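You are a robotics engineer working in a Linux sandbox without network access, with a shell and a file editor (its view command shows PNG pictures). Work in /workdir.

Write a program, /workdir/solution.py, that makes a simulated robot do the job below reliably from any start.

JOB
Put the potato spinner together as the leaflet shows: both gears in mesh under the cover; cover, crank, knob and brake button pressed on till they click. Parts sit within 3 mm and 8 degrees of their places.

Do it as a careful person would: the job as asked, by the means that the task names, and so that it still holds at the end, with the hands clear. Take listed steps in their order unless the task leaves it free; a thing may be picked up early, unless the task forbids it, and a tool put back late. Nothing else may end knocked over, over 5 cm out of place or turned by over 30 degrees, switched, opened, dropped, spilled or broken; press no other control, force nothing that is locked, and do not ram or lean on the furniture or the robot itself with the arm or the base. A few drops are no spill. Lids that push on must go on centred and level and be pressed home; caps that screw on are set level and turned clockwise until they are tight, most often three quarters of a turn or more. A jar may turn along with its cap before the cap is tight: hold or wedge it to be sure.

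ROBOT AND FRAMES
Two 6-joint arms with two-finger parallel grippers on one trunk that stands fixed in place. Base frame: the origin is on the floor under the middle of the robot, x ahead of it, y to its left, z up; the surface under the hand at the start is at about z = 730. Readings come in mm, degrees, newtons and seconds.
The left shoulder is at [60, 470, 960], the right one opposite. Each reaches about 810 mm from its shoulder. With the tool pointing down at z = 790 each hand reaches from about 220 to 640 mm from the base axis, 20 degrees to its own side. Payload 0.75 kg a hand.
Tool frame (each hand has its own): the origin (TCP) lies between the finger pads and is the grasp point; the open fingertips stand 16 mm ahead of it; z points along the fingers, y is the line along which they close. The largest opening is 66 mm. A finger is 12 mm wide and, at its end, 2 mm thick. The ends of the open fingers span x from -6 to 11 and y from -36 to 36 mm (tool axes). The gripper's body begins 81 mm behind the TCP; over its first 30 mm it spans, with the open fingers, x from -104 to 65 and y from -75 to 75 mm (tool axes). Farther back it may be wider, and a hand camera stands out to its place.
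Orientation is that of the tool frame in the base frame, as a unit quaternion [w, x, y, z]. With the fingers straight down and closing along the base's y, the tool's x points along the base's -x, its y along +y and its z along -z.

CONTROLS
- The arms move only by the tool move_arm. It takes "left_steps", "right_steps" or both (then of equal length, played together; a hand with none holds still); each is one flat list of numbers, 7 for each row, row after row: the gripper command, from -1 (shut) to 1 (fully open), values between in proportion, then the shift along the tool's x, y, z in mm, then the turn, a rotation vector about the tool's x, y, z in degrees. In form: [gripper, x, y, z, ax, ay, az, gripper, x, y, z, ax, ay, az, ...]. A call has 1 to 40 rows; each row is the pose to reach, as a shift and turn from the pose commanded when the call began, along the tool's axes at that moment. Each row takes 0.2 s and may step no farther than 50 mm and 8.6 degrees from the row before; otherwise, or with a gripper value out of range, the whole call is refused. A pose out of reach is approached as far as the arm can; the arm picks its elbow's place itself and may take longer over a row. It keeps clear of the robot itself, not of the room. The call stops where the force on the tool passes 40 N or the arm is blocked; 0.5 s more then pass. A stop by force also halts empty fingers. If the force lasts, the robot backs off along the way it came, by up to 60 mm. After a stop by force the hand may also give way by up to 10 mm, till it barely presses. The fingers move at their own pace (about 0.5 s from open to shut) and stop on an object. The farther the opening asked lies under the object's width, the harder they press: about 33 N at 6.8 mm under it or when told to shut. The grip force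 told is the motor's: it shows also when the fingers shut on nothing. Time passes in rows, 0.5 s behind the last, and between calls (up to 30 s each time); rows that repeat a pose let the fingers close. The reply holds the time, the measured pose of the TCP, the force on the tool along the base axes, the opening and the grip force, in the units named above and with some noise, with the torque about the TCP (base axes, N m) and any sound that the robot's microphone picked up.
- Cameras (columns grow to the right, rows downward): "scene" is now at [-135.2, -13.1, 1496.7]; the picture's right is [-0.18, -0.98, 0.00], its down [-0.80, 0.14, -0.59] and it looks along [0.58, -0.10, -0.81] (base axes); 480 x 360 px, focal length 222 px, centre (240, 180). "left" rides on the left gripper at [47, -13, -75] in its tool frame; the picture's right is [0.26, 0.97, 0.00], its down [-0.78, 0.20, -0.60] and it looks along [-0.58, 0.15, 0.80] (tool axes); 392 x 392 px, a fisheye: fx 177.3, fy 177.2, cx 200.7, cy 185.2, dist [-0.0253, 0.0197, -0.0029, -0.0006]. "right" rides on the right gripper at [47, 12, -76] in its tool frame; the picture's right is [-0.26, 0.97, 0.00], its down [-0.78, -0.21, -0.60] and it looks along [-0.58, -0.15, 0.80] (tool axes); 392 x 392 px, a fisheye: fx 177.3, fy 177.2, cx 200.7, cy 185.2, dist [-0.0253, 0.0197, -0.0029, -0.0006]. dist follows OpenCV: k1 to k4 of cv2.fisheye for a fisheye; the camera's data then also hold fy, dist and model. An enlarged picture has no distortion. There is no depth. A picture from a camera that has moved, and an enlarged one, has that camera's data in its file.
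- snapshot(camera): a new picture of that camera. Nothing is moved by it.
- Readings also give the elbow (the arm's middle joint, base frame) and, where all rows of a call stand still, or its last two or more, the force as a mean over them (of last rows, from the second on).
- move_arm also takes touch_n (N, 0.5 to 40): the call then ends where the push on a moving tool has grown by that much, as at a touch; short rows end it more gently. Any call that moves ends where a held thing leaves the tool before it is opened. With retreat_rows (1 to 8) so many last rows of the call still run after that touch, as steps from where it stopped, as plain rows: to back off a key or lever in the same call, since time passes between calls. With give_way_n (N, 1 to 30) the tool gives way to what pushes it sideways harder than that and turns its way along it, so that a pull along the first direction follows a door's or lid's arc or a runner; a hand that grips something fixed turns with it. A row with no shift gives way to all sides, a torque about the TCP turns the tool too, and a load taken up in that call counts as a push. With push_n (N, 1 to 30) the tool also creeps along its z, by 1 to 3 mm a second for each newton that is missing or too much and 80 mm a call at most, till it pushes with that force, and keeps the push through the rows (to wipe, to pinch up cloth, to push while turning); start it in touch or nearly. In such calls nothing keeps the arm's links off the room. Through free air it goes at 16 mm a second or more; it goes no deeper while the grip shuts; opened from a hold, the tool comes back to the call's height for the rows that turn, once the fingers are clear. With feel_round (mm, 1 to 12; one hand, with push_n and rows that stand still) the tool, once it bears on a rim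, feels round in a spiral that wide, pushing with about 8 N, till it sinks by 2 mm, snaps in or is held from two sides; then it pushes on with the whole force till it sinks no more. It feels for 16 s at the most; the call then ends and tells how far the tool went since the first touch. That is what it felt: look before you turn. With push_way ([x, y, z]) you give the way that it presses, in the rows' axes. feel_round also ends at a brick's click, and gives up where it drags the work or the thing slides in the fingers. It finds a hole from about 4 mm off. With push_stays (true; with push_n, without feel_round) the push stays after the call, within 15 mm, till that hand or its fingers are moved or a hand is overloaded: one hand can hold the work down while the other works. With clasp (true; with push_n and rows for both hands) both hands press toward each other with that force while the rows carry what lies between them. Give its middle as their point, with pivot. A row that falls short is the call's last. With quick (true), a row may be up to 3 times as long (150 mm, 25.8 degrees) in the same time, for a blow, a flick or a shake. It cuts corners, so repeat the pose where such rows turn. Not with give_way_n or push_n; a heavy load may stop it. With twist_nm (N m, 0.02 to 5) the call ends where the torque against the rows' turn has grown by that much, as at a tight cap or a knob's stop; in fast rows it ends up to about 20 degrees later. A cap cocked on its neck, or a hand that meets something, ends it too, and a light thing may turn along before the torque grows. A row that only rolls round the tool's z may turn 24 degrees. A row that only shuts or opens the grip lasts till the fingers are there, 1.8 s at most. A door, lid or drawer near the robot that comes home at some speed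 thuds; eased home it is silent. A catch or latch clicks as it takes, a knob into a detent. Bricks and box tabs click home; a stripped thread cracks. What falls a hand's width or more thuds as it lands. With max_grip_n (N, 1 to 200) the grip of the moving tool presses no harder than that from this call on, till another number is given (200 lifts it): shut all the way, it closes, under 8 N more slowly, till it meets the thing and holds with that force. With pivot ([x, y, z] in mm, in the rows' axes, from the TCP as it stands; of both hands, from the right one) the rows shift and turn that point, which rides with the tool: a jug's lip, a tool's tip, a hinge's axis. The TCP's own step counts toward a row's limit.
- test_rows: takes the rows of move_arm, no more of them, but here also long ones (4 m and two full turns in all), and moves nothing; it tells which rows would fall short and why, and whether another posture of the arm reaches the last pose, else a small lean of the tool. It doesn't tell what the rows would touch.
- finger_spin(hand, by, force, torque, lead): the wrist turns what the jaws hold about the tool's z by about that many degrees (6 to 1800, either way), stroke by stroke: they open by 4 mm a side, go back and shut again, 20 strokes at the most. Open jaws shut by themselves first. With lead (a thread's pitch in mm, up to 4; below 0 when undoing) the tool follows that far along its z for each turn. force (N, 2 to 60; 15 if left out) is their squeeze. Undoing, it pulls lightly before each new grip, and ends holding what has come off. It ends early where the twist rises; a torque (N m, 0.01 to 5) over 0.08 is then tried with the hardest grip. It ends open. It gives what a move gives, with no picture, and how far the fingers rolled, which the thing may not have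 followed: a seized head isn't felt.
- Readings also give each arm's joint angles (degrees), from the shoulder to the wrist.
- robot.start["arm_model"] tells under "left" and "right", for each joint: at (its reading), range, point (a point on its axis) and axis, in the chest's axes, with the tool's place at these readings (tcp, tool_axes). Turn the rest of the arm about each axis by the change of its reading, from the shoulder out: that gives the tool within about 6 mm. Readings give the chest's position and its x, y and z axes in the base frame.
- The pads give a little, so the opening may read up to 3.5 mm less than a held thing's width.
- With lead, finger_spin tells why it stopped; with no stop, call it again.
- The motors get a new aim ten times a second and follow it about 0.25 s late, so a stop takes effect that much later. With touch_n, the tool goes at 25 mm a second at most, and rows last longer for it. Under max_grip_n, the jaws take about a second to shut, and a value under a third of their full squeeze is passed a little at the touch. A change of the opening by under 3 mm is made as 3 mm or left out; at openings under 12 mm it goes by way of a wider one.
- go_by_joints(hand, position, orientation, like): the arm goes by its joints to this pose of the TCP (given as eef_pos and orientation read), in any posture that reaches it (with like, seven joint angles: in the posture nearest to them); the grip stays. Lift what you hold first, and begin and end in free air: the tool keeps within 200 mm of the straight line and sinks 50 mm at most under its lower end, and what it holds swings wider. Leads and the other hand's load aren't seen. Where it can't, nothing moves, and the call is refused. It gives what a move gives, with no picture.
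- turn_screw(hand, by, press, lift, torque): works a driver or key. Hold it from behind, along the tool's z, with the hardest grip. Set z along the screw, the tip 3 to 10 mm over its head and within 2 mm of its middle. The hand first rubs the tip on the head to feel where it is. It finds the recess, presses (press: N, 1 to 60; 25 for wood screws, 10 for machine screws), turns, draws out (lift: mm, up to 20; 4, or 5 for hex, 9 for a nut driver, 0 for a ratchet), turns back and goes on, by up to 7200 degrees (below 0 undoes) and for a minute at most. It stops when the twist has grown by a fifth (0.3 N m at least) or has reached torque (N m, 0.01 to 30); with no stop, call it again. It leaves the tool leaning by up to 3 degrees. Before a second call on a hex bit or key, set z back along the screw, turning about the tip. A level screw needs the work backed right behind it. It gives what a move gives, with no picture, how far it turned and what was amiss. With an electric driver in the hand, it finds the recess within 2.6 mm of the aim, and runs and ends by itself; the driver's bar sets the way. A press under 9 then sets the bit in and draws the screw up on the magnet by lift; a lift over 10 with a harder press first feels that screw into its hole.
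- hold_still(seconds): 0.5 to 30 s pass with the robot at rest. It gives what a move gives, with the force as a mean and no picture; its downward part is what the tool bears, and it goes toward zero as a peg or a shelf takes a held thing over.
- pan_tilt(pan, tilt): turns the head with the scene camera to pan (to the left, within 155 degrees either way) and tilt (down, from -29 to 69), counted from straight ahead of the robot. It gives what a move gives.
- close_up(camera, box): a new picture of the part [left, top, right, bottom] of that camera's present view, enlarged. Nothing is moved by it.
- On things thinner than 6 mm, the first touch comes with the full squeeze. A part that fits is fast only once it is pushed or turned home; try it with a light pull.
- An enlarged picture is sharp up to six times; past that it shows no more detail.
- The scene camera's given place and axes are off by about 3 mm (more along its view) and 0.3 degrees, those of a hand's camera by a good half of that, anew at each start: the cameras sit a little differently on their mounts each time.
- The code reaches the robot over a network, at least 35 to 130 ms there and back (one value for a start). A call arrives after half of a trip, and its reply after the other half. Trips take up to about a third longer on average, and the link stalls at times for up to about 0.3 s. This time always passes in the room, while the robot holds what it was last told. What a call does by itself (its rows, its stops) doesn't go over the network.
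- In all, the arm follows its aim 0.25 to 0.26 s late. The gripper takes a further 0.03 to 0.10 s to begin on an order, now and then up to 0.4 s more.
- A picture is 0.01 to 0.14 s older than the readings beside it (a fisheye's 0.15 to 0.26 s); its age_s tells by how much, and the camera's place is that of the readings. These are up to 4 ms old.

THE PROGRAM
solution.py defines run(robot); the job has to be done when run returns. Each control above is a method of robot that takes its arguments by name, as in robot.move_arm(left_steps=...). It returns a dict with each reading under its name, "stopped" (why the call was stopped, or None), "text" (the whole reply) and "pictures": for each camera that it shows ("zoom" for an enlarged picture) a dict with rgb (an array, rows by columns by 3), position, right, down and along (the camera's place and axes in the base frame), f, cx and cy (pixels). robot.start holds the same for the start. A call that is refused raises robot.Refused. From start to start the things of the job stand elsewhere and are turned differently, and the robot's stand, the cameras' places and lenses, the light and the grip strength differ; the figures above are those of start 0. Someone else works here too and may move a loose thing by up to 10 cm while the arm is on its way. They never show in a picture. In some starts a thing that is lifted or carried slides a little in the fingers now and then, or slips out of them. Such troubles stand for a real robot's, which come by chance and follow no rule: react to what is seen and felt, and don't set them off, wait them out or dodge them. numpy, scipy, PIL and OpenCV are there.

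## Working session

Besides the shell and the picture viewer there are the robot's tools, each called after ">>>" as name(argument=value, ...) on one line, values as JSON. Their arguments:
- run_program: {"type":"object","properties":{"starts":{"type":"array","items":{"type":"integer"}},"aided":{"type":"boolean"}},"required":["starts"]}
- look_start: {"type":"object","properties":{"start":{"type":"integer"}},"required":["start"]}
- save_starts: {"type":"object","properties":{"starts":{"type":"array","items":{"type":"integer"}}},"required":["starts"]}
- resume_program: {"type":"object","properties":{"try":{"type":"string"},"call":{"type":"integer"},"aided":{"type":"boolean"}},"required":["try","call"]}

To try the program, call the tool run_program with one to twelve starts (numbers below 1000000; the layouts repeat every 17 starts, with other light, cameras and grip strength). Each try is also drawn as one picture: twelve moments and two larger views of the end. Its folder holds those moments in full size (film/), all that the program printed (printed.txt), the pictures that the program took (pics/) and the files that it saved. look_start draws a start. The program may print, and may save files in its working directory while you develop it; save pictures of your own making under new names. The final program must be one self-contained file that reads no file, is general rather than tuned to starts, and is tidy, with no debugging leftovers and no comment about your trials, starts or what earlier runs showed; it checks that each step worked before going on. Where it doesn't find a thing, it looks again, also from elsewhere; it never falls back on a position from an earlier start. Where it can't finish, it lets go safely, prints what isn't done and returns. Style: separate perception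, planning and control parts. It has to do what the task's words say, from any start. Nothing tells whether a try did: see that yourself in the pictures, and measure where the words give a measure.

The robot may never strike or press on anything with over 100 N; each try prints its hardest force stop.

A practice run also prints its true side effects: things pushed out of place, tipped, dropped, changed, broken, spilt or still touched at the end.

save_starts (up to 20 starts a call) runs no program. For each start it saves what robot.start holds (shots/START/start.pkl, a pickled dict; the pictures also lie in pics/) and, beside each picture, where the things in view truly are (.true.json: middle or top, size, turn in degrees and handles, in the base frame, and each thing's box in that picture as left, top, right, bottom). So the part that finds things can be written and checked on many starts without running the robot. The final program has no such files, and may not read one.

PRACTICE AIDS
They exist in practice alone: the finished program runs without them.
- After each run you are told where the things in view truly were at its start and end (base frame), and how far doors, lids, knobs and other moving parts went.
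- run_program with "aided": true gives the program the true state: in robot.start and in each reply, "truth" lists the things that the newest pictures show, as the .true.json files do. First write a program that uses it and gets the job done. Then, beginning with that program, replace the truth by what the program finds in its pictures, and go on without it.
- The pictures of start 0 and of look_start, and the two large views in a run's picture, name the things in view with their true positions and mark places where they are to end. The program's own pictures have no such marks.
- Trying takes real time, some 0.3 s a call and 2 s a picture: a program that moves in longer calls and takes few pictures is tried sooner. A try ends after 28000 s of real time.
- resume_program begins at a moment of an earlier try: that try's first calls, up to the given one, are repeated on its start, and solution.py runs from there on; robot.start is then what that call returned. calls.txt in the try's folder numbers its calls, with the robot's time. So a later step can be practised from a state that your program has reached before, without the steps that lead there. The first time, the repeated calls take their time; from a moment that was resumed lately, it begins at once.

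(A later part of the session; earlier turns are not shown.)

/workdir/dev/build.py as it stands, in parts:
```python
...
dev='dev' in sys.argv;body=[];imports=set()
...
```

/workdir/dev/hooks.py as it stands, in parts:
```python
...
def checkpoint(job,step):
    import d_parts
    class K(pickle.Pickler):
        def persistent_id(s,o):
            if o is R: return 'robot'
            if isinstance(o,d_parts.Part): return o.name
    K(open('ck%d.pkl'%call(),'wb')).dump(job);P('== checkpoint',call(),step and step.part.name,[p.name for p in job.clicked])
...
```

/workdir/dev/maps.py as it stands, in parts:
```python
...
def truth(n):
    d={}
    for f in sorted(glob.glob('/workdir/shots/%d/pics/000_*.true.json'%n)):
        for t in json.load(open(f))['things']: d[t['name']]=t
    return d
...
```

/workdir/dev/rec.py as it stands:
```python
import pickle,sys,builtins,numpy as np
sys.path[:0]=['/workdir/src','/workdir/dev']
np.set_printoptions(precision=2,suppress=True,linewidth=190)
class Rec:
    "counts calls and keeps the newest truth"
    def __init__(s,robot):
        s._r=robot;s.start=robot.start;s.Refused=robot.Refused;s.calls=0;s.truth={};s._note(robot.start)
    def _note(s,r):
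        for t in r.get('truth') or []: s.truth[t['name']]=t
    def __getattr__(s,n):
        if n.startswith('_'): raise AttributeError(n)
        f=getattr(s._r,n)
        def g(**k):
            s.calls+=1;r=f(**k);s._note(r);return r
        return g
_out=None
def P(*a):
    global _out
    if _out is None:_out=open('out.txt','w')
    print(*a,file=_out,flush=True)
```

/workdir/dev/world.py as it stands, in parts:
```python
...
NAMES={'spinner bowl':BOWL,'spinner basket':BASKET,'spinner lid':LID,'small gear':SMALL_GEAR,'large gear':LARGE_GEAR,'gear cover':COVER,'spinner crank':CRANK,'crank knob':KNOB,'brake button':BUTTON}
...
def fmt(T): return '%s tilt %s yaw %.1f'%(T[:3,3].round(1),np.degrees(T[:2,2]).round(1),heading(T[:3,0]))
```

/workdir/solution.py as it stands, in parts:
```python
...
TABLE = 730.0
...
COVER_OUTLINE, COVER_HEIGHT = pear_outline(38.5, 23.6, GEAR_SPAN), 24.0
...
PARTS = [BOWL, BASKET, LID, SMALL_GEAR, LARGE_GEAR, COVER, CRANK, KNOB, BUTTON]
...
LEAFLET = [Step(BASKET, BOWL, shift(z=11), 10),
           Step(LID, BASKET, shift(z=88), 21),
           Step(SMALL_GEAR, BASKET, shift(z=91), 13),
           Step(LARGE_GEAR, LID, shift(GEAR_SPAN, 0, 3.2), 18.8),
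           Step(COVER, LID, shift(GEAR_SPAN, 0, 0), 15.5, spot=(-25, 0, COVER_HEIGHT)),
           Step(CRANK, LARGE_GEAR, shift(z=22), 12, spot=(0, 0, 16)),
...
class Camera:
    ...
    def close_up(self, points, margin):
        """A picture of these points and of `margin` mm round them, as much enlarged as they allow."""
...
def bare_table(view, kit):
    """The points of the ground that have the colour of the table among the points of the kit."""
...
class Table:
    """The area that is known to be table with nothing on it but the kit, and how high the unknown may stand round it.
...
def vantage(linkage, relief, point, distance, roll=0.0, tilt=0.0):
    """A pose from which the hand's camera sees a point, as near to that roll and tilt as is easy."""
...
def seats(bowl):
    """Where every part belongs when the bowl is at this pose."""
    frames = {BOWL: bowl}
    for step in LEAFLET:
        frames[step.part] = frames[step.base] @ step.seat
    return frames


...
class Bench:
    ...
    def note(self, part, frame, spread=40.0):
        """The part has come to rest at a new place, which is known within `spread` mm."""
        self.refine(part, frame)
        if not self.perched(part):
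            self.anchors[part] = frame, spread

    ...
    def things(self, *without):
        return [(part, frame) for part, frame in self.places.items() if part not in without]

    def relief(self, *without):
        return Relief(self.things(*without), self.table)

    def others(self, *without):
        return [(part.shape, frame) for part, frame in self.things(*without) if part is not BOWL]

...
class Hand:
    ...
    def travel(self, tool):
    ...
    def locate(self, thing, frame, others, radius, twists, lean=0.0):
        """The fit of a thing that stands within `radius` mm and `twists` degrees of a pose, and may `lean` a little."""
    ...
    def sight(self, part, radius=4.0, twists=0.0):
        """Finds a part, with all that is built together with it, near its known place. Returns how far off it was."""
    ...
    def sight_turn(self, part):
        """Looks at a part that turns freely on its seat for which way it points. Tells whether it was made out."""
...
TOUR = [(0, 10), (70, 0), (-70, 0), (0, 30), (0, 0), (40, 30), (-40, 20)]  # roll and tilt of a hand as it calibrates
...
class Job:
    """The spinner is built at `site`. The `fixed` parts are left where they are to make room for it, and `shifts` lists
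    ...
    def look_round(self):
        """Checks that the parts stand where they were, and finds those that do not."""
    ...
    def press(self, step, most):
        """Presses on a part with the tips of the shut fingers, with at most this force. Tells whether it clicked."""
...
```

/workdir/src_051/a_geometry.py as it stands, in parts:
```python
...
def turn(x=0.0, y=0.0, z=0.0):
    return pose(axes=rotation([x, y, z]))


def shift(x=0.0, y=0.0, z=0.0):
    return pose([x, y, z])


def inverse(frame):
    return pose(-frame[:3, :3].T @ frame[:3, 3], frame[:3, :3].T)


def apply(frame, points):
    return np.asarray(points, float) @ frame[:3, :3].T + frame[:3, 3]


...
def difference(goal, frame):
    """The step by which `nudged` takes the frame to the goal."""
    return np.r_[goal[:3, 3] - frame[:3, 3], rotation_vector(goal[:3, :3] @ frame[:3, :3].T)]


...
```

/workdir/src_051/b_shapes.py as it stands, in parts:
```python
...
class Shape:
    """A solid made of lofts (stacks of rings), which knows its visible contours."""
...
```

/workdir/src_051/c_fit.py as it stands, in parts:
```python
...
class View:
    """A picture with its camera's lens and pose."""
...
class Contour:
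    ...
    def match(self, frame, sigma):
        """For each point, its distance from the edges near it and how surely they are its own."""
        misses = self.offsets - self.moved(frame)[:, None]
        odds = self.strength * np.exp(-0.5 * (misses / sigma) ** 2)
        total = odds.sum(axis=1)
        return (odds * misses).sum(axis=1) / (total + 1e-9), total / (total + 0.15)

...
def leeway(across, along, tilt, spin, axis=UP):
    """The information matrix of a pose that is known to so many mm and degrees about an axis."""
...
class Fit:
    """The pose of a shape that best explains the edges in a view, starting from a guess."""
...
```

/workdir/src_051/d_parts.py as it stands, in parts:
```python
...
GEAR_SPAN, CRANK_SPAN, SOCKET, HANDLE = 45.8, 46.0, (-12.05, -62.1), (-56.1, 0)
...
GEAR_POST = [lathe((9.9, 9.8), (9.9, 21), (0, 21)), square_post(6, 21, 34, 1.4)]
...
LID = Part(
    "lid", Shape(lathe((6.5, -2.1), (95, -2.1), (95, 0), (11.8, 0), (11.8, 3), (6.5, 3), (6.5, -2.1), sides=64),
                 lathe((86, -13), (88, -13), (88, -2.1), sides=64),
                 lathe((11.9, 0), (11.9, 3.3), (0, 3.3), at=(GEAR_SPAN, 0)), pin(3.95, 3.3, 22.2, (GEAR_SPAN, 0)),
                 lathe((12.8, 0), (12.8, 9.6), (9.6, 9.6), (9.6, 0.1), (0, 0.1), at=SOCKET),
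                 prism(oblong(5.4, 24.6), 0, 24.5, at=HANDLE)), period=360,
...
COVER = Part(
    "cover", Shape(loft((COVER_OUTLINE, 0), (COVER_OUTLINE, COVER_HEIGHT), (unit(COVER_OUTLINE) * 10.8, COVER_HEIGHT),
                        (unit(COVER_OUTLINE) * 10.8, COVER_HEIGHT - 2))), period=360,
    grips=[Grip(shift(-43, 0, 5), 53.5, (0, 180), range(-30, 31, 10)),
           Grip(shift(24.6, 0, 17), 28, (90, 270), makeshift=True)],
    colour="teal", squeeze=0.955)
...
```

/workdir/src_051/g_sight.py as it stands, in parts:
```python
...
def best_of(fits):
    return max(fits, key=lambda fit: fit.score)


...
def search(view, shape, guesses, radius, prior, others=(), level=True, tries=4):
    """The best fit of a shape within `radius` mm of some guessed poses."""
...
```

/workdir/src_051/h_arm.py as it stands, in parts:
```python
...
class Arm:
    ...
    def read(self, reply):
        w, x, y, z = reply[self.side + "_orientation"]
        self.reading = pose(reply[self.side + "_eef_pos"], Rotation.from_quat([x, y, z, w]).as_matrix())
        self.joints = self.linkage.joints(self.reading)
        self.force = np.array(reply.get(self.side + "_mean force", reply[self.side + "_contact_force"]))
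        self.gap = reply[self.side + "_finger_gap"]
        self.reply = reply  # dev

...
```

View /workdir/pics/b.png

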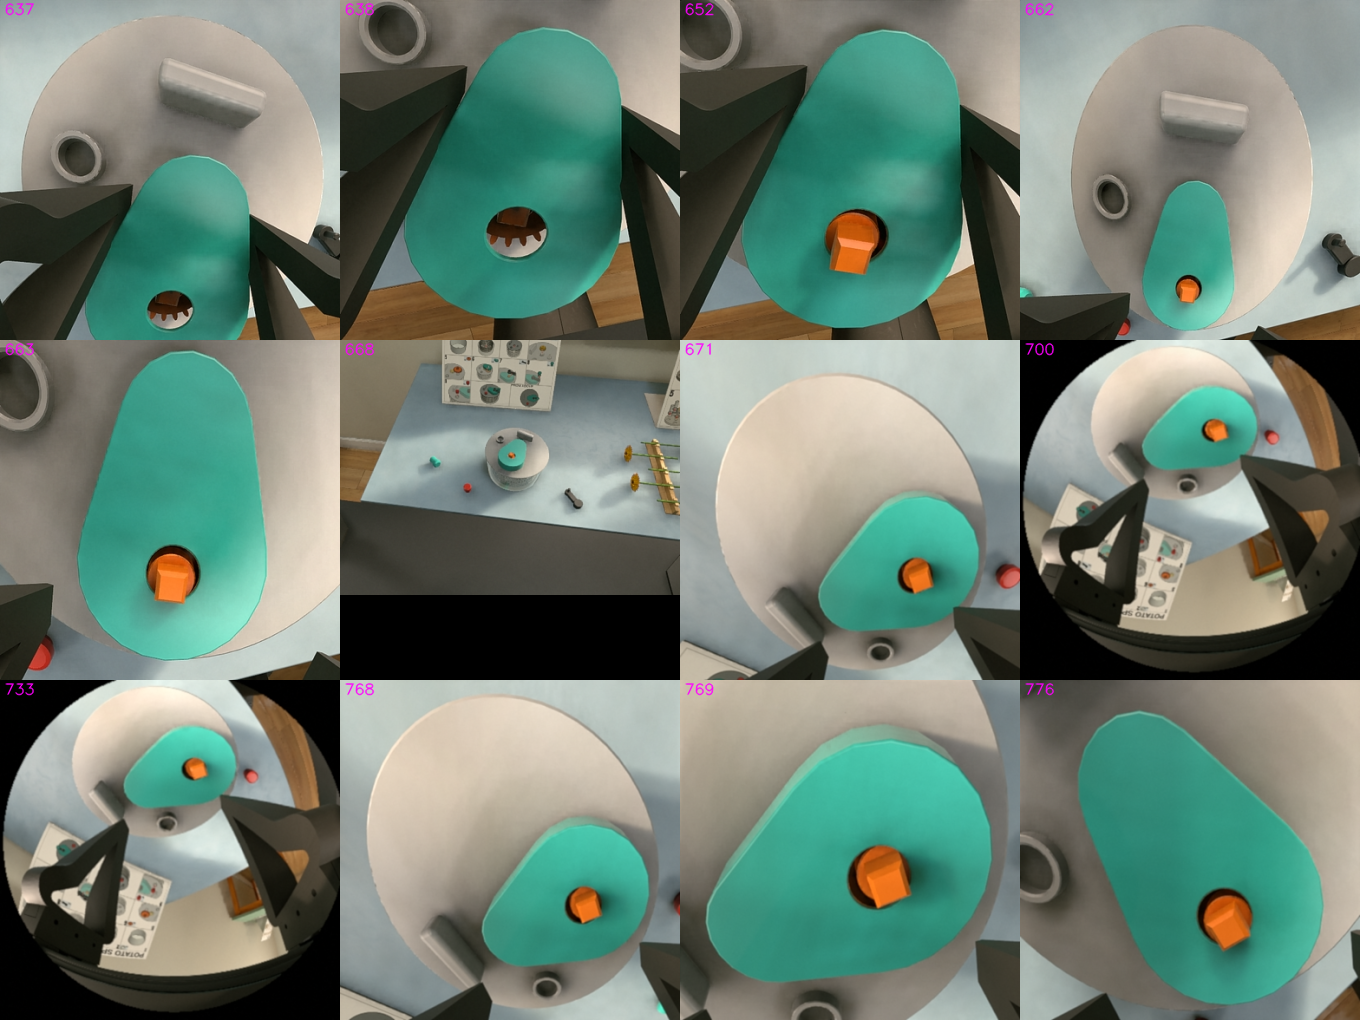

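View /workdir/pics/a.png

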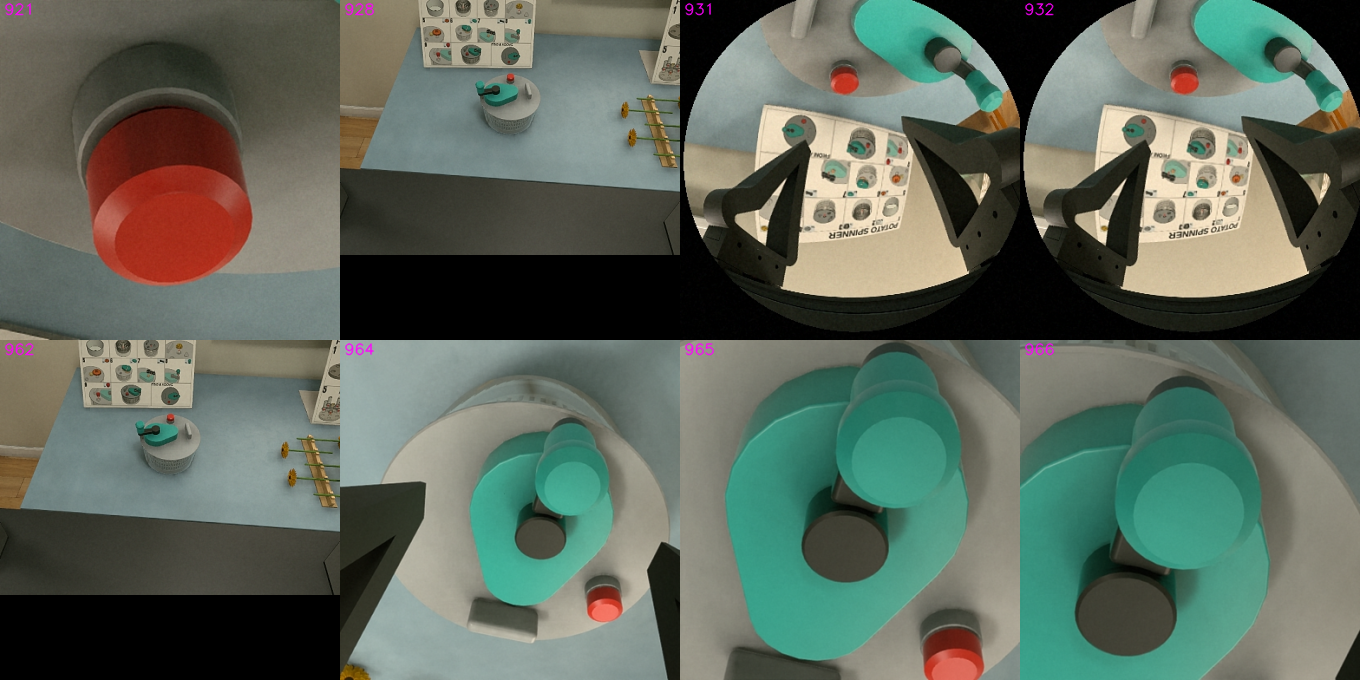

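```bash
cd /workdir; cat dev/hooks.py | head -120; grep -A32 "^POKE cover" runs/050_start233/out.txt | cut -c1-170 | head -45
```

```text
import sys,re,time,pickle,glob,numpy as np,cv2
from rec import P
verbose=False;cost=0;count=0;base=0;pictures=True;R=None;trace=[]
def call(): return R.calls+base if R else 0
def moved(arm):
    r=arm.reply;extra=[l for l in r['text'].split('\n') if not re.match(r'(time_s|left[_ ]|right[_ ]|chest|head pan|truth)',l)]
    trace.append((call(),arm.side,r['time_s'],arm.tool[:3,3],arm.joints,arm.force,arm.gap,arm.lag.copy()))
    if verbose: P('   ',call(),arm.side[0],arm.tool[:3,3].round(1),'F',arm.force.round(0),'gap',arm.gap,'lag',arm.lag.round(1),*extra)
    elif extra: P('   !',call(),arm.side[0],arm.tool[:3,3].round(0),'F',arm.force.round(0),*extra)
def note(*a): P(*a)
def descending(arm,miss): P('      .',call(),miss.round(1),'F',arm.force.round(0),'b %.0f'%arm.bearing)
def show(label,view,*items,hidden=()):
    global count
    if not pictures: return ''
    from dbg import draw,Image
    count+=1
    Image.fromarray(draw(view,list(items),1.3,label='%d %s'%(count,label),rot=view.eye[2]<1400,hidden=hidden)).save('v%03d.jpg'%count,quality=88)
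    return 'v%d'%count
def located(hand,thing,frame,view,fit,others):
    from world import fmt,difference
    P(call(),hand.arm.side[0],'sight',thing.name,show(thing.name+' %.2f'%fit.score,view,(thing.shape,fit.frame),hidden=others),'score %.2f n %d share %.2f'%(fit.score,fit.count,fit.share),fmt(fit.frame),'d',difference(fit.frame,frame).round(1))
def learnt(hand,found):
    from world import fmt
    P('      ->',fmt(found),'err',hand.camera.errors.round(1))
def held(hand,view,fit):
    from world import fmt,difference
    P(call(),hand.arm.side[0],'held',hand.load.name,show('held %.2f'%fit.score,view,(hand.load.shape,fit.frame)),'score %.2f n %d'%(fit.score,fit.count),fmt(fit.frame),'d',difference(fit.frame,hand.carried).round(1),'gap',hand.arm.gap)
def recognised(camera,part,view,fit,others):
    from world import fmt
    P(call(),camera.name,'recognise',part.name,show(part.name+' %.2f'%fit.score,view,(part.shape,fit.frame),hidden=others),'score %.2f n %d share %.2f'%(fit.score,fit.count,fit.share),fmt(fit.frame))
def overview(job,view): P(call(),'LOOK',show('overview',view),'t %.0f cpu %.0f'%(trace[-1][2] if trace else 0,time.process_time()))
def truths(parts):
    from world import NAMES
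    return ' | '.join('%s %s y%d t%d z%d'%(p.name,[round(x) for x in t['centre'][:2]],t['yaw'],t['tilt'],t['foot_top_z'][0]) for n,p in NAMES.items() if p in parts for t in [R.truth.get(n)] if t)
_last={}
def surveyed(job):
    from world import NAMES,tpose,PARTS,length,fmt,wrap,twist
    b=job.bench
    for n,p in NAMES.items():
        t=R.truth.get(n)
        if p in b.built[1:]:continue
        if p not in b.places:P('   MISSING',p.name,truths([p]))
        elif t:
            T=tpose(t);d=(b.places[p]-T)[:2,3]
            if length(d)>14 or t['tilt']>5 and p.name!='knob':P('   OFF',p.name,fmt(b.places[p]),'truth',truths([p]))
def planned(part,m):
    from world import fmt
    P('MOVE',part.name,*([m.side,'final' if m.final else 'stop','w%d'%m.grip.width,'%.1f'%cost,fmt(m.source@m.hold),'>',fmt(m.goal@m.hold)] if m else ['NONE']))
def reviewed(job,step,miss): P('   REVIEW',step.part.name,miss.round(1),truths(job.bench.built))
def setback(job,s):
    from world import PARTS
    P('SETBACK',call(),s,'||',truths(PARTS))
def checkpoint(job,step):
    import d_parts
    class K(pickle.Pickler):
        def persistent_id(s,o):
            if o is R: return 'robot'
            if isinstance(o,d_parts.Part): return o.name
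    K(open('ck%d.pkl'%call(),'wb')).dump(job);P('== checkpoint',call(),step and step.part.name,[p.name for p in job.clicked])
def restore(folder,n):
    import d_parts
    global base
    base=n
    class U(pickle.Unpickler):
        def persistent_load(s,k): return R if k=='robot' else {p.name:p for p in d_parts.PARTS}[k]
    return U(open('/workdir/runs/%s/ck%d.pkl'%(folder,n),'rb')).load()
def close(): pickle.dump(trace,open('trace.pkl','wb'));P('END',call(),'t %.0f cpu %.0f'%(trace[-1][2],time.process_time()),'MB',__import__('resource').getrusage(0).ru_maxrss//1024,truths(list(__import__('world').PARTS)))
POKE cover right 0.12503319692490567
678 r sight lid v123 score 0.72 n 754 share 0.88 [376.3 -33.7 829. ] tilt [0.4 0.2] yaw 161.1 d [-2.6 -1.7 -0.  -0.2  0.4  0. ]
      -> [376.4 -33.7 829. ] tilt [0.3 0.1] yaw 160.9 err [ 0.4 -0.3 -0.  -0.1 -0.1 -1.2  0.5  0.2 -1.9  0.   0.1 -0. ]
      . 685 [ 0.6  0.9 -8.7 -0.3  0.1 -0.2] F [1. 4. 1.] b -3
      . 686 [-0.   0.5 -5.8 -0.1  0.  -0.2] F [2. 4. 3.] b -1
      . 687 [-0.2 -0.3 -5.5 -0.3  0.1 -0.2] F [-0. -0.  2.] b -2
      . 688 [-0.  -0.5 -4.6 -0.5  0.2 -0.2] F [2. 1. 2.] b -2
      . 689 [-0.5 -0.  -4.2 -0.5  0.3 -0.2] F [3. 4. 8.] b 4
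      . 690 [-0.2  0.6 -4.2 -0.5  0.3 -0.2] F [-0. -1.  9.] b 5
      . 691 [-0.2  0.5 -4.1 -0.6  0.4 -0.2] F [-2. -3. 12.] b 8
      . 692 [-0.2  0.6 -4.1 -0.4  0.3 -0.2] F [-2. -2. 14.] b 10
      . 693 [-0.3  0.4 -4.  -0.6  0.4 -0.2] F [ 2.  2. 19.] b 15
      . 694 [-0.2  0.5 -3.9 -0.6  0.4 -0.2] F [-1. -2. 20.] b 16
   ! 695 r [358. -26. 873.] F [-4. -5. 22.] heard: snap
      . 695 [-0.1  0.7 -3.4 -0.4  0.3 -0.2] F [-4. -5. 22.] b 18
== checkpoint 701 cover ['cover']
707 LOOK v124 t 879 cpu 46
   OFF knob [374.1 271.5 740.9] tilt [-14.6 -55.1] yaw -104.9 truth knob [378, 252] y-7 t85 z722
MOVE crank right final w26 0.6 [ 298.9 -215.9  749. ] tilt [0. 0.] yaw -128.1 > [331.6 -18.7 873.2] tilt [-0. -0.] yaw -3.8
710 r sight lid v125 score 0.79 n 426 share 0.97 [376.  -33.2 828.7] tilt [0.1 0.4] yaw 160.9 d [-0.4  0.6 -0.3 -0.4  0.1 -0.1]
      -> [376.1 -33.1 828.8] tilt [0.  0.3] yaw 160.8 err [ 0.4 -0.3 -0.  -0.1 -0.1 -1.1  0.5  0.3 -1.9  0.1  0.1 -0. ]
711 r sight cover v126 score 0.83 n 318 share 0.95 [332.8 -18.1 829.4] tilt [-0.   0.5] yaw 161.2 d [-0.1 -0.1  0.6  0.1  0.1  0.1]
712 r sight large gear v127 score 0.73 n 376 share 0.86 [333.5 -18.5 834.8] tilt [ 0.3 -0.1] yaw 161.8 d [ 0.6 -0.5  2.8  0.2  0.4  0.7]
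715 r sight crank v128 score 0.76 n 456 share 1.00 [ 299.  -217.7  730. ] tilt [0.4 0.2] yaw 37.1 d [ 1.1 -0.7 -0.  -0.2  0.4  0.3]
      -> [ 299.  -217.7  730. ] tilt [0.4 0.1] yaw 37.1 err [ 0.4 -0.3 -0.  -0.1 -0.2 -1.1  0.6  0.4 -2.   0.1  0.1 -0. ]
722 r sight crank v129 score 0.74 n 561 share 1.00 [ 299.3 -217.4  729.8] tilt [0.4 0.2] yaw 37.1 d [ 0.3  0.3 -0.2 -0.1  0.1  0. ]
      -> [ 299.1 -217.6  729.9] tilt [0.4 0.2] yaw 37.1 err [ 0.4 -0.3  0.1 -0.1 -0.2 -1.   0.7  0.4 -2.2  0.1  0.1 -0. ]
   down [ 0.1 -0.   0.5  0.3 -0.2  0.3] [-3. -4.  3.]
   gap 24.5
735 r held crank v130 score 0.74 n 441 [ 298.2 -218.3  753.9] tilt [0.9 0.4] yaw 38.4 d [1.5 0.1 0.6 0.1 0.4 1.2] gap 24.5
738 r held crank v131 score 0.73 n 465 [334.2 -22.1 916.4] tilt [-0.1 -0.7] yaw 161.2 d [-1.3 -1.6  0.1  0.3 -0.  -0.1] gap 24.5
745 r sight lid v132 score 0.80 n 296 share 0.67 [375.9 -33.  828.3] tilt [-0.3  0.3] yaw 160.9 d [-0.2  0.  -0.5 -0.  -0.3  0.1]
      -> [375.9 -33.  828.3] tilt [-0.2  0.3] yaw 160.9 err [ 0.4 -0.3  0.  -0.1 -0.2 -1.   0.7  0.5 -2.1  0.1  0.1 -0. ]
```

```bash
cd /workdir; cat > dev/t62.py <<'EOF'
import glob,re,numpy as np,sys
part=sys.argv[1]
for f in sorted(glob.glob('/workdir/runs/0[3-5]*/out.txt')):
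    L=open(f).read().splitlines()
    for i,l in enumerate(L):
        if l.startswith('POKE '+part):
            rev=[x for x in L[max(0,i-120):i] if x.startswith('   REVIEW '+part)]
            rev=rev[-1] if rev else ''
            m=re.search(r'\| lid \[(.*?)\] y(-?\d+)',rev);c=re.search(r'\| cover \[(.*?)\] y(-?\d+) t(\d+) z(\d+)',rev);g=re.search(r'\| large gear \[(.*?)\] y(-?\d+) t(\d+)',rev)
            j=i+1;F=[];snap=None
            while j<len(L) and not re.match(r'POKE|==|\d+ LOOK|SETBACK|MOVE|   REVIEW',L[j]):
                k=re.match(r'      \. \d+ \[(.*?)\] F \[(.*?)\]',L[j])
                if k:F.append(np.linalg.norm(list(map(float,k[2].split()))))
                if 'snap' in L[j] and snap is None:snap=len(F)
                j+=1
            dy=(int(c[2])-int(m[2])+180)%360-180 if m and c else None
            print(f.split('/')[3][:12].ljust(12),l.split()[-2][0],'dy',dy,'t',c and c[3],'z',c and c[4],'SNAP' if snap is not None else '----',np.round(F[-6:]).astype(int),'seen',re.search(r'\[.*?\]',rev)[0] if rev else '')
EOF
python dev/t62.py cover > /tmp/c.txt; wc -l /tmp/c.txt; grep -c SNAP /tmp/c.txt; grep -B1 -A1 -e "----" /tmp/c.txt | cut -c1-150; echo; grep SNAP /tmp/c.txt | awk '{print $4}' | sort -n | uniq -c | tr '\n' ' '
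```

```text
100 /tmp/c.txt
95
038_start126 r dy -1 t 0 z 830 SNAP [13 16 19 25 23 27] seen [-0.7 -0.3  1.7  0.   0.8 -1.3]
038_start127 r dy 3 t 4 z 827 ---- [13 16 22 25 25 27] seen [ 0.2 -1.5  3.2 -3.2  1.4  2.2]
038_start127 r dy 3 t 4 z 827 SNAP [11 10 13 18 22 25] seen [ 0.2 -1.5  3.2 -3.2  1.4  2.2]
--
045_start151 l dy -1 t 0 z 830 SNAP [12 13 15 17 22 23] seen [-0.7 -0.7  0.4  0.2  0.4  0.7]
045_start152 l dy -4 t 175 z 841 ---- [16 19 23 26 26 28] seen [ 1.3 -0.7  4.8 -0.8 -1.3 -1.1]
045_start152 l dy -4 t 175 z 841 ---- [21 24 25 28 31 33] seen [ 1.3 -0.7  4.8 -0.8 -1.3 -1.1]
045_start152 l dy -4 t 175 z 841 ---- [25 26 29 32 33 38] seen [ 1.3 -0.7  4.8 -0.8 -1.3 -1.1]
045_start153 r dy 0 t 0 z 830 SNAP [14 17 17 19 22 27] seen [-0.8  0.7  1.3  0.2 -0.   1. ]
--
047_start157 r dy 0 t 0 z 830 SNAP [ 9 15 15 18 21 23] seen [-0.3 -0.4  0.8 -0.3 -0.1 -1.2]
047_start157 r dy None t None z None ---- [15 18 24 22 25 27] seen 
047_start158 r dy 0 t 0 z 830 SNAP [ 8 12 14 17 18 25] seen [ 0.1 -0.2  0.8  0.1 -0.1 -0. ]

      1 -3       3 -2      10 -1      40 0      29 1       7 2       5 3 
```

```bash
cd /workdir; cat src/c_fit.py | sed -n 1,233p; cat runs/051_start301/pics/662_zoom.json
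```

```text
from b_shapes import *
import copy
# ============================================================================
# Perception: pictures, and fitting shapes to their edges
# ============================================================================

PIXEL_CENTRE = 0.5
FAINT_EDGE = 4.0  # a step in tone that is as likely grain as an edge


def tones_of(rgb):
    return cv2.GaussianBlur(np.sqrt(rgb.astype(np.float32) + 6) * 20, (0, 0), 0.7)


class View:
    """A picture with its camera's lens and pose."""

    def __init__(self, picture, frame=None):
        self.rgb = np.ascontiguousarray(picture["rgb"], np.uint8)
        self.focal = np.array([picture["f"], picture.get("fy", picture["f"])], float)
        self.centre = np.array([picture["cx"], picture["cy"]], float)
        self.distortion = picture.get("dist") if picture.get("model") == "fisheye" else None
        self.size = np.array(self.rgb.shape[1::-1])
        self.frame = camera_frame(picture) if frame is None else frame
        self.tones, self.maps, self.blockers = tones_of(self.rgb), None, []

    @property
    def eye(self):
        return self.frame[:3, 3]

    def scale_at(self, point):
        """Pixels for each mm."""
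        return self.focal[0] / length(point - self.eye)

    def shrunk(self, factor):
        small = copy.copy(self)
        small.size = np.round(self.size * factor).astype(int)
        small.focal, small.centre = self.focal * small.size / self.size, self.centre * small.size / self.size
        small.rgb = cv2.resize(self.rgb, tuple(small.size), interpolation=cv2.INTER_AREA)
        small.tones, small.maps = tones_of(small.rgb), None
        return small

    def _bend(self, angle):
        k = self.distortion
        return angle * (1 + angle ** 2 * (k[0] + angle ** 2 * (k[1] + angle ** 2 * (k[2] + angle ** 2 * k[3]))))

    def project(self, points):
        local = (np.asarray(points, float) - self.eye) @ self.frame[:3, :3]
        if self.distortion is None:
            flat = local[..., :2] / np.maximum(local[..., 2:], 1e-3)
        else:
            radius = np.linalg.norm(local[..., :2], axis=-1, keepdims=True) + 1e-9
            flat = local[..., :2] / radius * self._bend(np.minimum(np.arctan2(radius, local[..., 2:]), 1.5))
        return flat * self.focal + self.centre - PIXEL_CENTRE

    def rays(self, pixels):
        flat = (np.asarray(pixels, float) + PIXEL_CENTRE - self.centre) / self.focal
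        if self.distortion is None:
            depth = np.ones_like(flat[..., :1])
        else:
            radius = np.linalg.norm(flat, axis=-1, keepdims=True) + 1e-9
            angle = radius.copy()
            for _ in range(6):
                angle += radius - self._bend(np.minimum(angle, 1.5))
            flat, depth = flat / radius * np.sin(angle), np.cos(angle)
        return unit(np.concatenate([flat, depth], axis=-1)) @ self.frame[:3, :3].T

    def on_level(self, pixels, height):
        rays = self.rays(pixels)
        return self.eye + rays * (height - self.eye[2]) / np.minimum(rays[..., 2:], -1e-3)

    def shows(self, pixels, margin=3):
        inside = np.all((pixels > margin) & (pixels < self.size - 1 - margin), axis=-1)
        if self.distortion is not None:
            inside &= np.linalg.norm(pixels - self.centre, axis=-1) < self.focal[0] - margin
        return inside

    def hidden(self, points, things=()):
        """Which points lie behind the view's own blockers or behind these things, pairs of a shape and its pose."""
        hidden = np.zeros(len(points), bool)
        for shape, frame in [*things, *self.blockers]:
            into = inverse(frame)
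            hidden |= shape.hides(apply(into, self.eye), apply(into, points))
        return hidden

    def box_for(self, corners):
        """The box of pixels that spans two corners of the undistorted picture, whose focal length is 1."""
        box = corners.copy()
        for _ in range(30):
            grid = np.stack(np.meshgrid(*np.linspace(*box, 9).T), axis=-1).reshape(-1, 2)
            rays = self.rays(grid * self.focal + self.centre - PIXEL_CENTRE) @ self.frame[:3, :3]
            flat = rays[:, :2] / np.maximum(rays[:, 2:], 0.3)
            box += (corners - [flat.min(axis=0), flat.max(axis=0)]) / (1 + np.sum(np.abs(corners).max(axis=0) ** 2))
        return np.clip(box * self.focal + self.centre, 0, self.size)

    def sample(self, image, pixels):
        pixels = np.asarray(pixels, np.float32)
        return cv2.remap(image, pixels[..., 0], pixels[..., 1], cv2.INTER_LINEAR, borderMode=cv2.BORDER_REPLICATE)


def camera_frame(picture):
    axes = np.column_stack([picture["right"], picture["down"], picture["along"]])
    return pose(picture["position"], Rotation.from_matrix(axes).as_matrix())


class Contour:
    """The visible contour of a shape at a pose, as points with their normals in a view."""

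    def __init__(self, view, shape, frame, others=(), spacing=3.0, most=700):
        eye = apply(inverse(frame), view.eye)
        points, tangents = shape.contour(eye, spacing / view.focal[0])
        keep = np.flatnonzero(view.shows(view.project(apply(frame, points))))
        self.stride = 1 + len(keep) // (2 * most)
        keep = keep[::self.stride]
        keep = keep[~shape.hides(eye, points[keep])]
        in_sight = ~view.hidden(apply(frame, points[keep]), others)
        keep, self.share = keep[in_sight], in_sight.sum() / max(1, len(keep))
        self.keep = keep  # dev
        self.view, self.points = view, points[keep]
        self.pixels = view.project(apply(frame, self.points))
        self.along = unit(view.project(apply(frame, self.points + 0.05 * tangents[keep])) - self.pixels)
        self.normals = np.c_[self.along[:, 1], -self.along[:, 0]]

    def find_edges(self, reach, kept=4):
        """Looks along each normal for the strongest steps in colour."""
        offsets = np.arange(-reach - 1, reach + 1.01, 0.5)
        line = self.pixels[:, None] + offsets[None, :, None] * self.normals[:, None]
        profile = sum(self.view.sample(self.view.tones, line + side * self.along[:, None])
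                      for side in (-1.2, 0, 1.2)) / 3
        slope = np.linalg.norm(profile[:, 2:] - profile[:, :-2], axis=2)
        before, middle, after = slope[:, :-2], slope[:, 1:-1], slope[:, 2:]
        peaks = np.where((middle >= before) & (middle > after), middle, 0)
        best = np.argsort(-peaks, axis=1)[:, :kept]
        before, middle, after, peaks = (np.take_along_axis(a, best, 1) for a in (before, middle, after, peaks))
        self.offsets = offsets[2:-2][best] + 0.25 * (before - after) / np.minimum(before - 2 * middle + after, -1e-6)
        sure = peaks ** 3 / (peaks ** 3 + FAINT_EDGE ** 3)
        self.strength = sure * np.sqrt(peaks / (peaks.max(1, keepdims=True) + 1e-6))

    def moved(self, frame):
        """How far the points lie along their normals when the shape is at another pose."""
        return np.sum((self.view.project(apply(frame, self.points)) - self.pixels) * self.normals, axis=1)

    def match(self, frame, sigma):
        """For each point, its distance from the edges near it and how surely they are its own."""
        misses = self.offsets - self.moved(frame)[:, None]
        odds = self.strength * np.exp(-0.5 * (misses / sigma) ** 2)
        total = odds.sum(axis=1)
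        return (odds * misses).sum(axis=1) / (total + 1e-9), total / (total + 0.15)

    def gradient(self, frame):
        base = self.moved(frame)
        return np.column_stack([(self.moved(nudged(frame, step)) - base) * 100 for step in np.eye(6) / 100])


def leeway(across, along, tilt, spin, axis=UP):
    """The information matrix of a pose that is known to so many mm and degrees about an axis."""
    on_axis = np.outer(axis, axis)
    matrix = np.zeros((6, 6))
    matrix[:3, :3] = (np.eye(3) - on_axis) / across ** 2 + on_axis / along ** 2
    matrix[3:, 3:] = (np.eye(3) - on_axis) / tilt ** 2 + on_axis / spin ** 2
    return matrix


class Fit:
    """The pose of a shape that best explains the edges in a view, starting from a guess."""

    def __init__(self, view, shape, guess, prior, others=(), reach=8.0, expected=None):
        self.view, self.frame, self.information = view, guess, prior
        self.score, self.count, self.share = 0.0, 0, 0.0
        expected = guess if expected is None else expected
        stages = [reach / 2 ** k for k in range(4) if reach / 2 ** k > 3] + [3.0, 2.5]
        for stage in stages:
            contour = Contour(view, shape, self.frame, others)
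            if len(contour.points) < 8:
                return
            contour.find_edges(np.ceil(stage))
            gradient = contour.gradient(self.frame)
            for sigma in np.geomspace(stage / 2, stage / 4, 5):
                miss, trust = contour.match(self.frame, sigma)
                weight = trust / (sigma ** 2 * max(1.0, len(trust) / 40))
                self.information = prior + gradient.T @ (gradient * weight[:, None])
                step = np.linalg.solve(self.information,
                                       gradient.T @ (weight * miss) + prior @ difference(expected, self.frame))
                self.frame = nudged(self.frame, step)
        self.score, self.count, self.share = float(trust.mean()), len(trust) * contour.stride, contour.share

    @property
    def evidence(self):
        """By how much the contour that lies on edges outweighs the one that does not."""
        return self.count * (self.score - 0.5)


def edge_maps(view, directions=8):
    """For each direction of the normal, how surely each pixel lies on or next to such an edge."""
    if view.maps is None:
        dx, dy = (cv2.Sobel(view.tones, cv2.CV_32F, *order, scale=1 / 8) for order in ((1, 0), (0, 1)))
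        view.maps = []
        for angle in np.arange(directions) * np.pi / directions:
            across = np.linalg.norm(dx * np.cos(angle) + dy * np.sin(angle), axis=2)
            along = np.linalg.norm(dy * np.cos(angle) - dx * np.sin(angle), axis=2)
            slope = np.maximum(across - 1.5 * along, 0)
            sure = slope ** 2 / (slope ** 2 + FAINT_EDGE ** 2)
            view.maps.append(cv2.GaussianBlur(sure, (0, 0), 1.2) - 0.7 * cv2.GaussianBlur(sure, (0, 0), 6))
        view.maps = np.array(view.maps, np.float32)
    return view.maps


def edge_kinds(contour, maps):
    angles = np.arctan2(contour.normals[:, 1], contour.normals[:, 0])
    return np.round(angles / np.pi * len(maps)).astype(int) % len(maps)


def rate(view, shape, frame, guesses, others=()):
    """How well the contour that the shape has at one pose lies on edges at each of many poses near it."""
    contour, maps = Contour(view, shape, frame, others, 2.5, most=80), edge_maps(view)
    pixels = view.project(contour.points @ np.swapaxes(guesses[:, :3, :3], 1, 2) + guesses[:, None, :3, 3])
    columns, rows = np.moveaxis(np.clip(np.round(pixels).astype(int), 0, view.size - 1), -1, 0)
    return maps[edge_kinds(contour, maps), rows, columns].sum(axis=1) / max(1, len(contour.points))


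def slide(view, shape, frame, radius, others):
    """Slides the shape's contour over the picture. Returns the best score and the pixel shift that gives it."""
    contour = Contour(view, shape, frame, others, 2.5, most=200)
    if len(contour.points) < 8:
        return 0.0, np.zeros(2)
    maps, radius = edge_maps(view), int(radius)
    padded = np.pad(maps, ((0, 0), (radius, radius), (radius, radius)))
    kinds = edge_kinds(contour, maps)
    total = np.zeros((2 * radius + 1, 2 * radius + 1), np.float32)
    for kind, (column, row) in zip(kinds, np.round(contour.pixels).astype(int)):
        total += padded[kind, row:row + 2 * radius + 1, column:column + 2 * radius + 1]
    row, column = np.unravel_index(total.argmax(), total.shape)
    return float(total.max() / len(kinds)), np.array([column - radius, row - radius], float)
{"position": [405.0, -28.3, 1025.4], "right": [-0.3139, -0.9494, 0.0138], "down": [-0.7923, 0.27, 0.5471], "along": [-0.5231, 0.1608, -0.837], "f": 231.3, "cx": 197.3, "cy": 413.4, "age_s": 0.238}
```

```bash
cd /workdir; cat > dev/t63.py <<'EOF'
from world import *
from k_job import *
import json,glob
from PIL import Image
def load(run,n):
    f=glob.glob('/workdir/runs/%s/pics/%03d_*.png'%(run,n))[0];d=json.load(open(f[:-4]+'.json'));d['rgb']=np.array(Image.open(f).convert('RGB'));return View(d)
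def rel(run,ns,lid0,fing=None):
  for n in ns:
    v=load(run,n)
    gs=[lid0@turn(z=a) for a in (0,6,-6)]
    cov=(COVER.shape,lid0@shift(GEAR_SPAN,0,1))
    whole=Shape(*LID.shape.lofts,*[apply(shift(GEAR_SPAN,0,1),r) for r in COVER.shape.lofts])
    f=search(v,whole,gs,30,leeway(30,15,5,8),[])
    L=f.frame
    for _ in range(2):
        fl=Fit(v,LID.shape,L,leeway(5,5,3,4),[(COVER.shape,L@shift(GEAR_SPAN,0,1))],reach=4);L=fl.frame
    c0=L@shift(GEAR_SPAN,0,1)
    fc=best_of(Fit(v,COVER.shape,c0@turn(z=a),leeway(3,2,2,6),[(Shape(*GEAR_POST),L@shift(GEAR_SPAN,0,3.2))],reach=6) for a in (-5,0,5))
    print(n,'lid %.2f'%fl.score,fmt(L),'cover %.2f'%fc.score,difference(inverse(L)@fc.frame,shift(GEAR_SPAN,0,0)).round(1))
if __name__=='__main__':
    rel('051_start301',[637,662,671,700,733,768,775],shift(403,-22,829)@turn(z=158))
EOF
cd dev; python t63.py
```

```text
637 lid 0.59 [401.1 -30.9 827.4] tilt [-2.3  0.1] yaw 154.7 cover 0.32 [-2.   0.2  1.9 -0.1  0.6  1. ]
662 lid 0.72 [403.7 -32.  826. ] tilt [-2.   0.6] yaw 155.6 cover 0.83 [-2.1  1.1  3.2  0.7 -2.6  0.4]
671 lid 0.66 [401.9 -25.6 827.7] tilt [0.4 0. ] yaw 157.0 cover 0.61 [-2.1 -0.4  2.6  0.   0.8 -0.8]
700 lid 0.65 [403.5 -26.8 827.5] tilt [ 1.9 -0.8] yaw 159.0 cover 0.77 [-0.8 -2.8  1.4  0.2 -0.1 -2.4]
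733 lid 0.67 [402.9 -25.6 827.3] tilt [ 1.3 -0.4] yaw 158.0 cover 0.78 [-1.4 -2.3  2.1 -0.1 -0.7 -1.1]
768 lid 0.67 [401.7 -25.7 827.6] tilt [0.7 0.1] yaw 157.0 cover 0.60 [-1.9 -1.3  2.8 -6.5  0.8  1.6]
775 lid 0.70 [403.3 -25.9 828.1] tilt [0.  0.2] yaw 157.4 cover 0.85 [-2.1 -1.9  3.   0.8 -1.3  0.9]
```

```bash
cd /workdir; cat dev/build.py; cat dev/s_top.py; cat dev/world.py; cat dev/rec.py; cat src/g_sight.py | sed -n 60,172p
```

```text
"build.py [dev]: concatenates src into solution.py; with 'dev' the logging lines stay in"
import re,sys
ORDER='a_geometry d0_rig b_shapes d_parts c_fit g_sight g_survey e_linkage f_space i_plan h_arm j_hand k_job'.split()
import os
dev='dev' in sys.argv;body=[];imports=set()
for n in ORDER:
    if not os.path.exists('/workdir/src/%s.py'%n):continue
    lines=[]
    for l in open('/workdir/src/%s.py'%n).read().split('\n'):
        if re.match(r'from [a-z]0?_\w+ import \*',l) or l.startswith('import hooks'):continue
        if re.match(r'(import|from) ',l):imports.add(l);continue
        if l.endswith('# dev') and not dev:continue
        lines.append(l)
    body.append('\n'.join(lines).strip('\n'))
std=sorted(i for i in imports if i.split()[1] in('re','copy','itertools','contextlib'));rest=sorted(imports-set(std),key=lambda l:(l.startswith('from'),l))
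head=open('/workdir/src/header.txt').read()+'\n'+'\n'.join(std)+'\n\n'+'\n'.join(rest)+'\n\n'
text=head+'\n\n\n'.join(body)+'\n'
if dev:
    text='import os;os.environ["OMP_NUM_THREADS"]=os.environ["OPENBLAS_NUM_THREADS"]="1"\n'+text+'''
import sys,types;sys.path.insert(0,'/workdir/dev');cv2.setNumThreads(1)
_m=types.ModuleType('whole');_m.__dict__.update(globals())
for _n in %r+['whole']:sys.modules[_n]=_m
for _v in list(globals().values()):
    if isinstance(_v,type) and _v.__module__==__name__:_v.__module__='whole'
import hooks as dev,rec,traceback
_run=run
def run(robot):
    dev.R=rec.Rec(robot)
    try:%s
    except Exception:rec.P(traceback.format_exc());raise
    finally:dev.close()
'''%(ORDER,'exec(open(%r).read(),globals())'%os.path.abspath(sys.argv[2]) if len(sys.argv)>2 else '_run(dev.R)')
open('/workdir/solution.py','w').write(text)
job=dev.restore('045_start148',646)
todo={CRANK:(0,-27,24),KNOB:(-46,0,24),BUTTON:(-30,40,0)};deaf={CRANK:3,KNOB:3}
ins,prs=Job.insert,Job.press
def insert(self,hand,step,like):
    part=step.part
    if part in todo:
        arm=hand.arm;seat=self.bench.seat(step,like);at=apply(self.bench.places[COVER],todo.pop(part));at[2]=829+(24 if at[2]>840 else 0)
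        goal=pose(at,seat[:3,:3]);hand.travel(hand.goal(goal,40));hand.sight_load();arm.lower(hand.goal(goal,8),2.0);arm.touch_down(hand.goal(goal),2.0)
        hand.let_go();dev.note('   ! LEFT',part.name,at.round());raise Setback('test')
    ins(self,hand,step,like)
def press(self,step,most):
    if deaf.get(step.part): deaf[step.part]-=1;return False
    return prs(self,step,most)
Job.insert,Job.press=insert,press
ATTEMPTS=4
try:
    for step in LEAFLET[5:]:
        job.persist(job.fit,step);job.persist(job.click,step);dev.checkpoint(job,step)
    job.persist(job.straighten)
except Stuck as r: print('stuck',r)
job.finish()
from dbg import *
from d_parts import *
NAMES={'spinner bowl':BOWL,'spinner basket':BASKET,'spinner lid':LID,'small gear':SMALL_GEAR,'large gear':LARGE_GEAR,'gear cover':COVER,'spinner crank':CRANK,'crank knob':KNOB,'brake button':BUTTON}
def tpose(t):
    p=NAMES[t['name']];T=pose([t['centre'][0],t['centre'][1],730])@turn(z=t['yaw'])
    if p is COVER:T=T@shift(15.4)
    if p is CRANK:T=T@shift(-21)
    return T@p.rests[0]
def places_of(tr): return {NAMES[k]:tpose(t) for k,t in tr.items() if k in NAMES}
def fmt(T): return '%s tilt %s yaw %.1f'%(T[:3,3].round(1),np.degrees(T[:2,2]).round(1),heading(T[:3,0]))
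import pickle,sys,builtins,numpy as np
sys.path[:0]=['/workdir/src','/workdir/dev']
np.set_printoptions(precision=2,suppress=True,linewidth=190)
class Rec:
    "counts calls and keeps the newest truth"
    def __init__(s,robot):
        s._r=robot;s.start=robot.start;s.Refused=robot.Refused;s.calls=0;s.truth={};s._note(robot.start)
    def _note(s,r):
        for t in r.get('truth') or []: s.truth[t['name']]=t
    def __getattr__(s,n):
        if n.startswith('_'): raise AttributeError(n)
        f=getattr(s._r,n)
        def g(**k):
            s.calls+=1;r=f(**k);s._note(r);return r
        return g
_out=None
def P(*a):
    global _out
    if _out is None:_out=open('out.txt','w')
    print(*a,file=_out,flush=True)
        fits.append(Fit(view, shape, rough, prior, others, reach=max(4.0, 1.5 / factor)))
    return best_of(fits)


def keyed(view, part, frame, others):
    """Of the poses in which the part's teeth or spokes lie as they do in `frame`, the one that its key bears out."""
    if part.key is None:
        return frame
    frames = [frame @ turn(z=wrap(angle, part.period)) for angle in range(0, part.period, part.pitch)]
    scores = []
    for other in frames:
        contour = Contour(view, part.key, other, [*others, (part.shape, other)], spacing=1.5)
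        if len(contour.points) < 12:
            return frame
        contour.find_edges(3)
        scores.append(contour.match(other, max(0.7, 0.2 * view.scale_at(frame[:3, 3])))[1].mean())
    dev.note('      key', np.round(scores, 2))  # dev
    scores[0] += 0.03
    return frames[int(np.argmax(scores))]


class Camera:
    """`doubt` is about how many degrees it is off. Other things of a part's colour score less than `proof` in it."""

    doubt, proof = 0.6, 0.7

    def __init__(self, link, name):
        self.link, self.name = link, name
        self.lens = View(link.start["pictures"][name])

    def view(self, picture):
        view = View(picture)
        view.blockers = [PLATFORM_BLOCK]
        return view

    def aimed(self):
        return self.lens

    def snapshot(self):
        self.lens = self.view(self.link.call("snapshot", camera=self.name)["pictures"][self.name])
        return self.lens

    def close_up(self, points, margin):
        """A picture of these points and of `margin` mm round them, as much enlarged as they allow."""
        lens = self.aimed()
        local = apply(inverse(lens.frame), points)
        depth = np.maximum(local[:, 2:], 1.0)
        low, high = ((local[:, :2] - margin) / depth).min(axis=0), ((local[:, :2] + margin) / depth).max(axis=0)
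        share = max(np.max((high - low) * lens.focal / lens.size), 1 / 6)
        box = lens.box_for((low + high) / 2 + np.outer([-0.5, 0.5], lens.size / lens.focal * share))
        if share > 0.8 or np.any(box[1] - box[0] < 12):
            return self.snapshot()
        return self.view(self.link.call("close_up", camera=self.name, box=box.ravel().tolist())["pictures"]["zoom"])


class HandCamera(Camera):
    """Also learns, from things that it sees standing on the table, how far its arm's joints and its mount are off."""

    proof = 0.63
    SPREAD = np.array([1.5, 1.0, 1.0, 2.5, 2.0, 2.0, 1.5, 1.5, 1.5, 0.2, 0.2, 0.2])
    UNEXPLAINED = np.diag(np.square([0.8, 0.8, 0.8, 0.25, 0.25, 0.25]))

    def __init__(self, arm):
        super().__init__(arm.link, arm.side)
        self.arm, self.given = arm, inverse(arm.reading) @ self.lens.frame
        self.errors, self.anchors, self.sightings = np.zeros(12), [], []

    def mounted(self, errors):
        return nudged(self.given, errors[6:])

    @property
    def frame(self):
        return self.arm.tool @ self.mounted(self.errors)

    @property
    def doubt(self):
        return 0.6 + 3.0 / (1 + len(self.sightings)) ** 2

    def view(self, picture):
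        view = View(picture, self.frame @ inverse(self.arm.reading @ self.given) @ camera_frame(picture))
        view.blockers = [(finger_shape(self.arm.gap, 2.0), self.arm.tool)]
        return view

    def aimed(self):
        self.lens.frame = self.frame
        return self.lens

    def learn(self, fit, anchor, spread):
        """Takes in the fit of a thing that stands within `spread` mm of the pose `anchor`.
        Returns the correction that this makes to what the camera sees from here."""
        known = [index for index, (other, _) in enumerate(self.anchors) if other is anchor]
        if not known:
            self.anchors.append((anchor, spread))
        before = self.frame
        weight = np.linalg.cholesky(np.linalg.inv(np.linalg.inv(fit.information) + self.UNEXPLAINED)).T
        index = known[0] if known else len(self.anchors) - 1
        self.sightings.append((index, self.arm.joints, inverse(before) @ fit.frame, weight))
        start = np.r_[self.errors, np.zeros(3 * len(self.anchors))]
        self.errors = least_squares(self._misfit, start, x_scale=1.0, max_nfev=12).x[:12]
        self.arm.offsets = self.errors[:6]
        return self.frame @ inverse(before)

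    def _misfit(self, unknowns):
        errors, moves = unknowns[:12], unknowns[12:].reshape(-1, 3)
        index, joints, seen, weights = map(np.array, zip(*self.sightings))
        found = self.arm.linkage.tool(joints + errors[:6]) @ self.mounted(errors) @ seen
        anchors, spreads = map(np.array, zip(*self.anchors))
        expected = Rotation.from_rotvec(np.radians(moves[index, 2:] * UP)).as_matrix() @ anchors[index, :3, :3]
        turned = np.degrees(Rotation.from_matrix(found[:, :3, :3] @ np.swapaxes(expected, 1, 2)).as_rotvec())
        shifted = found[:, :3, 3] - anchors[index, :3, 3] - moves[index] * [1, 1, 0]
        miss = np.einsum("nij,nj->ni", weights, np.c_[shifted, turned])
        miss /= (1 + np.sum(miss ** 2, axis=1, keepdims=True) / 60) ** 0.25
        return np.r_[miss.ravel(), errors / self.SPREAD, (moves[:, :2] / spreads[:, None]).ravel(), moves[:, 2] / 90]
```

```bash
cd /workdir; cat > dev/s_cov.py <<'EOF'
from world import NAMES,tpose,fmt
robot=dev.R
job=Job(robot);b=job.bench
def raw():
    for n in ('spinner lid','small gear','large gear','gear cover','spinner basket'):
        dev.note('RAW',robot.truth.get(n))
lid=shift(403,-25,829)@turn(z=157.5)
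b.places=seats(lid@shift(z=-99));b.built=PARTS[:6]
for p in PARTS[6:]: b.places.pop(p)
b.anchors[LID]=b.places[LID],8.0
view=job.scene.close_up(np.array([[x,y,TABLE] for x in (220,720) for y in (-480,480)]),10)
job.look_round()
kit=np.concatenate([apply(f,p.skin) for p,f in b.things()]);b.table=Table(kit,bare_table(view,kit),view.eye)
raw()
for side,L in job.linkages.items():
    hand=job.hand(side)
    for roll,tilt in TOUR[:5]:
        tool=vantage(L,b.relief(),apply(b.places[LID],LID.shape.middle),130,roll,tilt)
        hand.travel(tool);hand.sight(LID,14,6)
    hand.sight_turn(COVER)
    f=hand.locate(COVER,b.places[COVER],b.others(COVER),4,6);dev.note('COVER rel',difference(inverse(b.places[LID])@f.frame,shift(GEAR_SPAN)))
raw()
dev.checkpoint(job,None)
step=LEAFLET[4]
for spot in ((-25,0),(-18,0),(0,20),(0,-20),(20,0)):
    step.spot=(*spot,COVER_HEIGHT);dev.note('SPOT',spot)
    ok=job.press(step,30);raw()
    if ok:break
print('clicked' if ok else 'silent',spot)
EOF
python dev/build.py dev dev/s_cov.py
```

```text
(no output)
```

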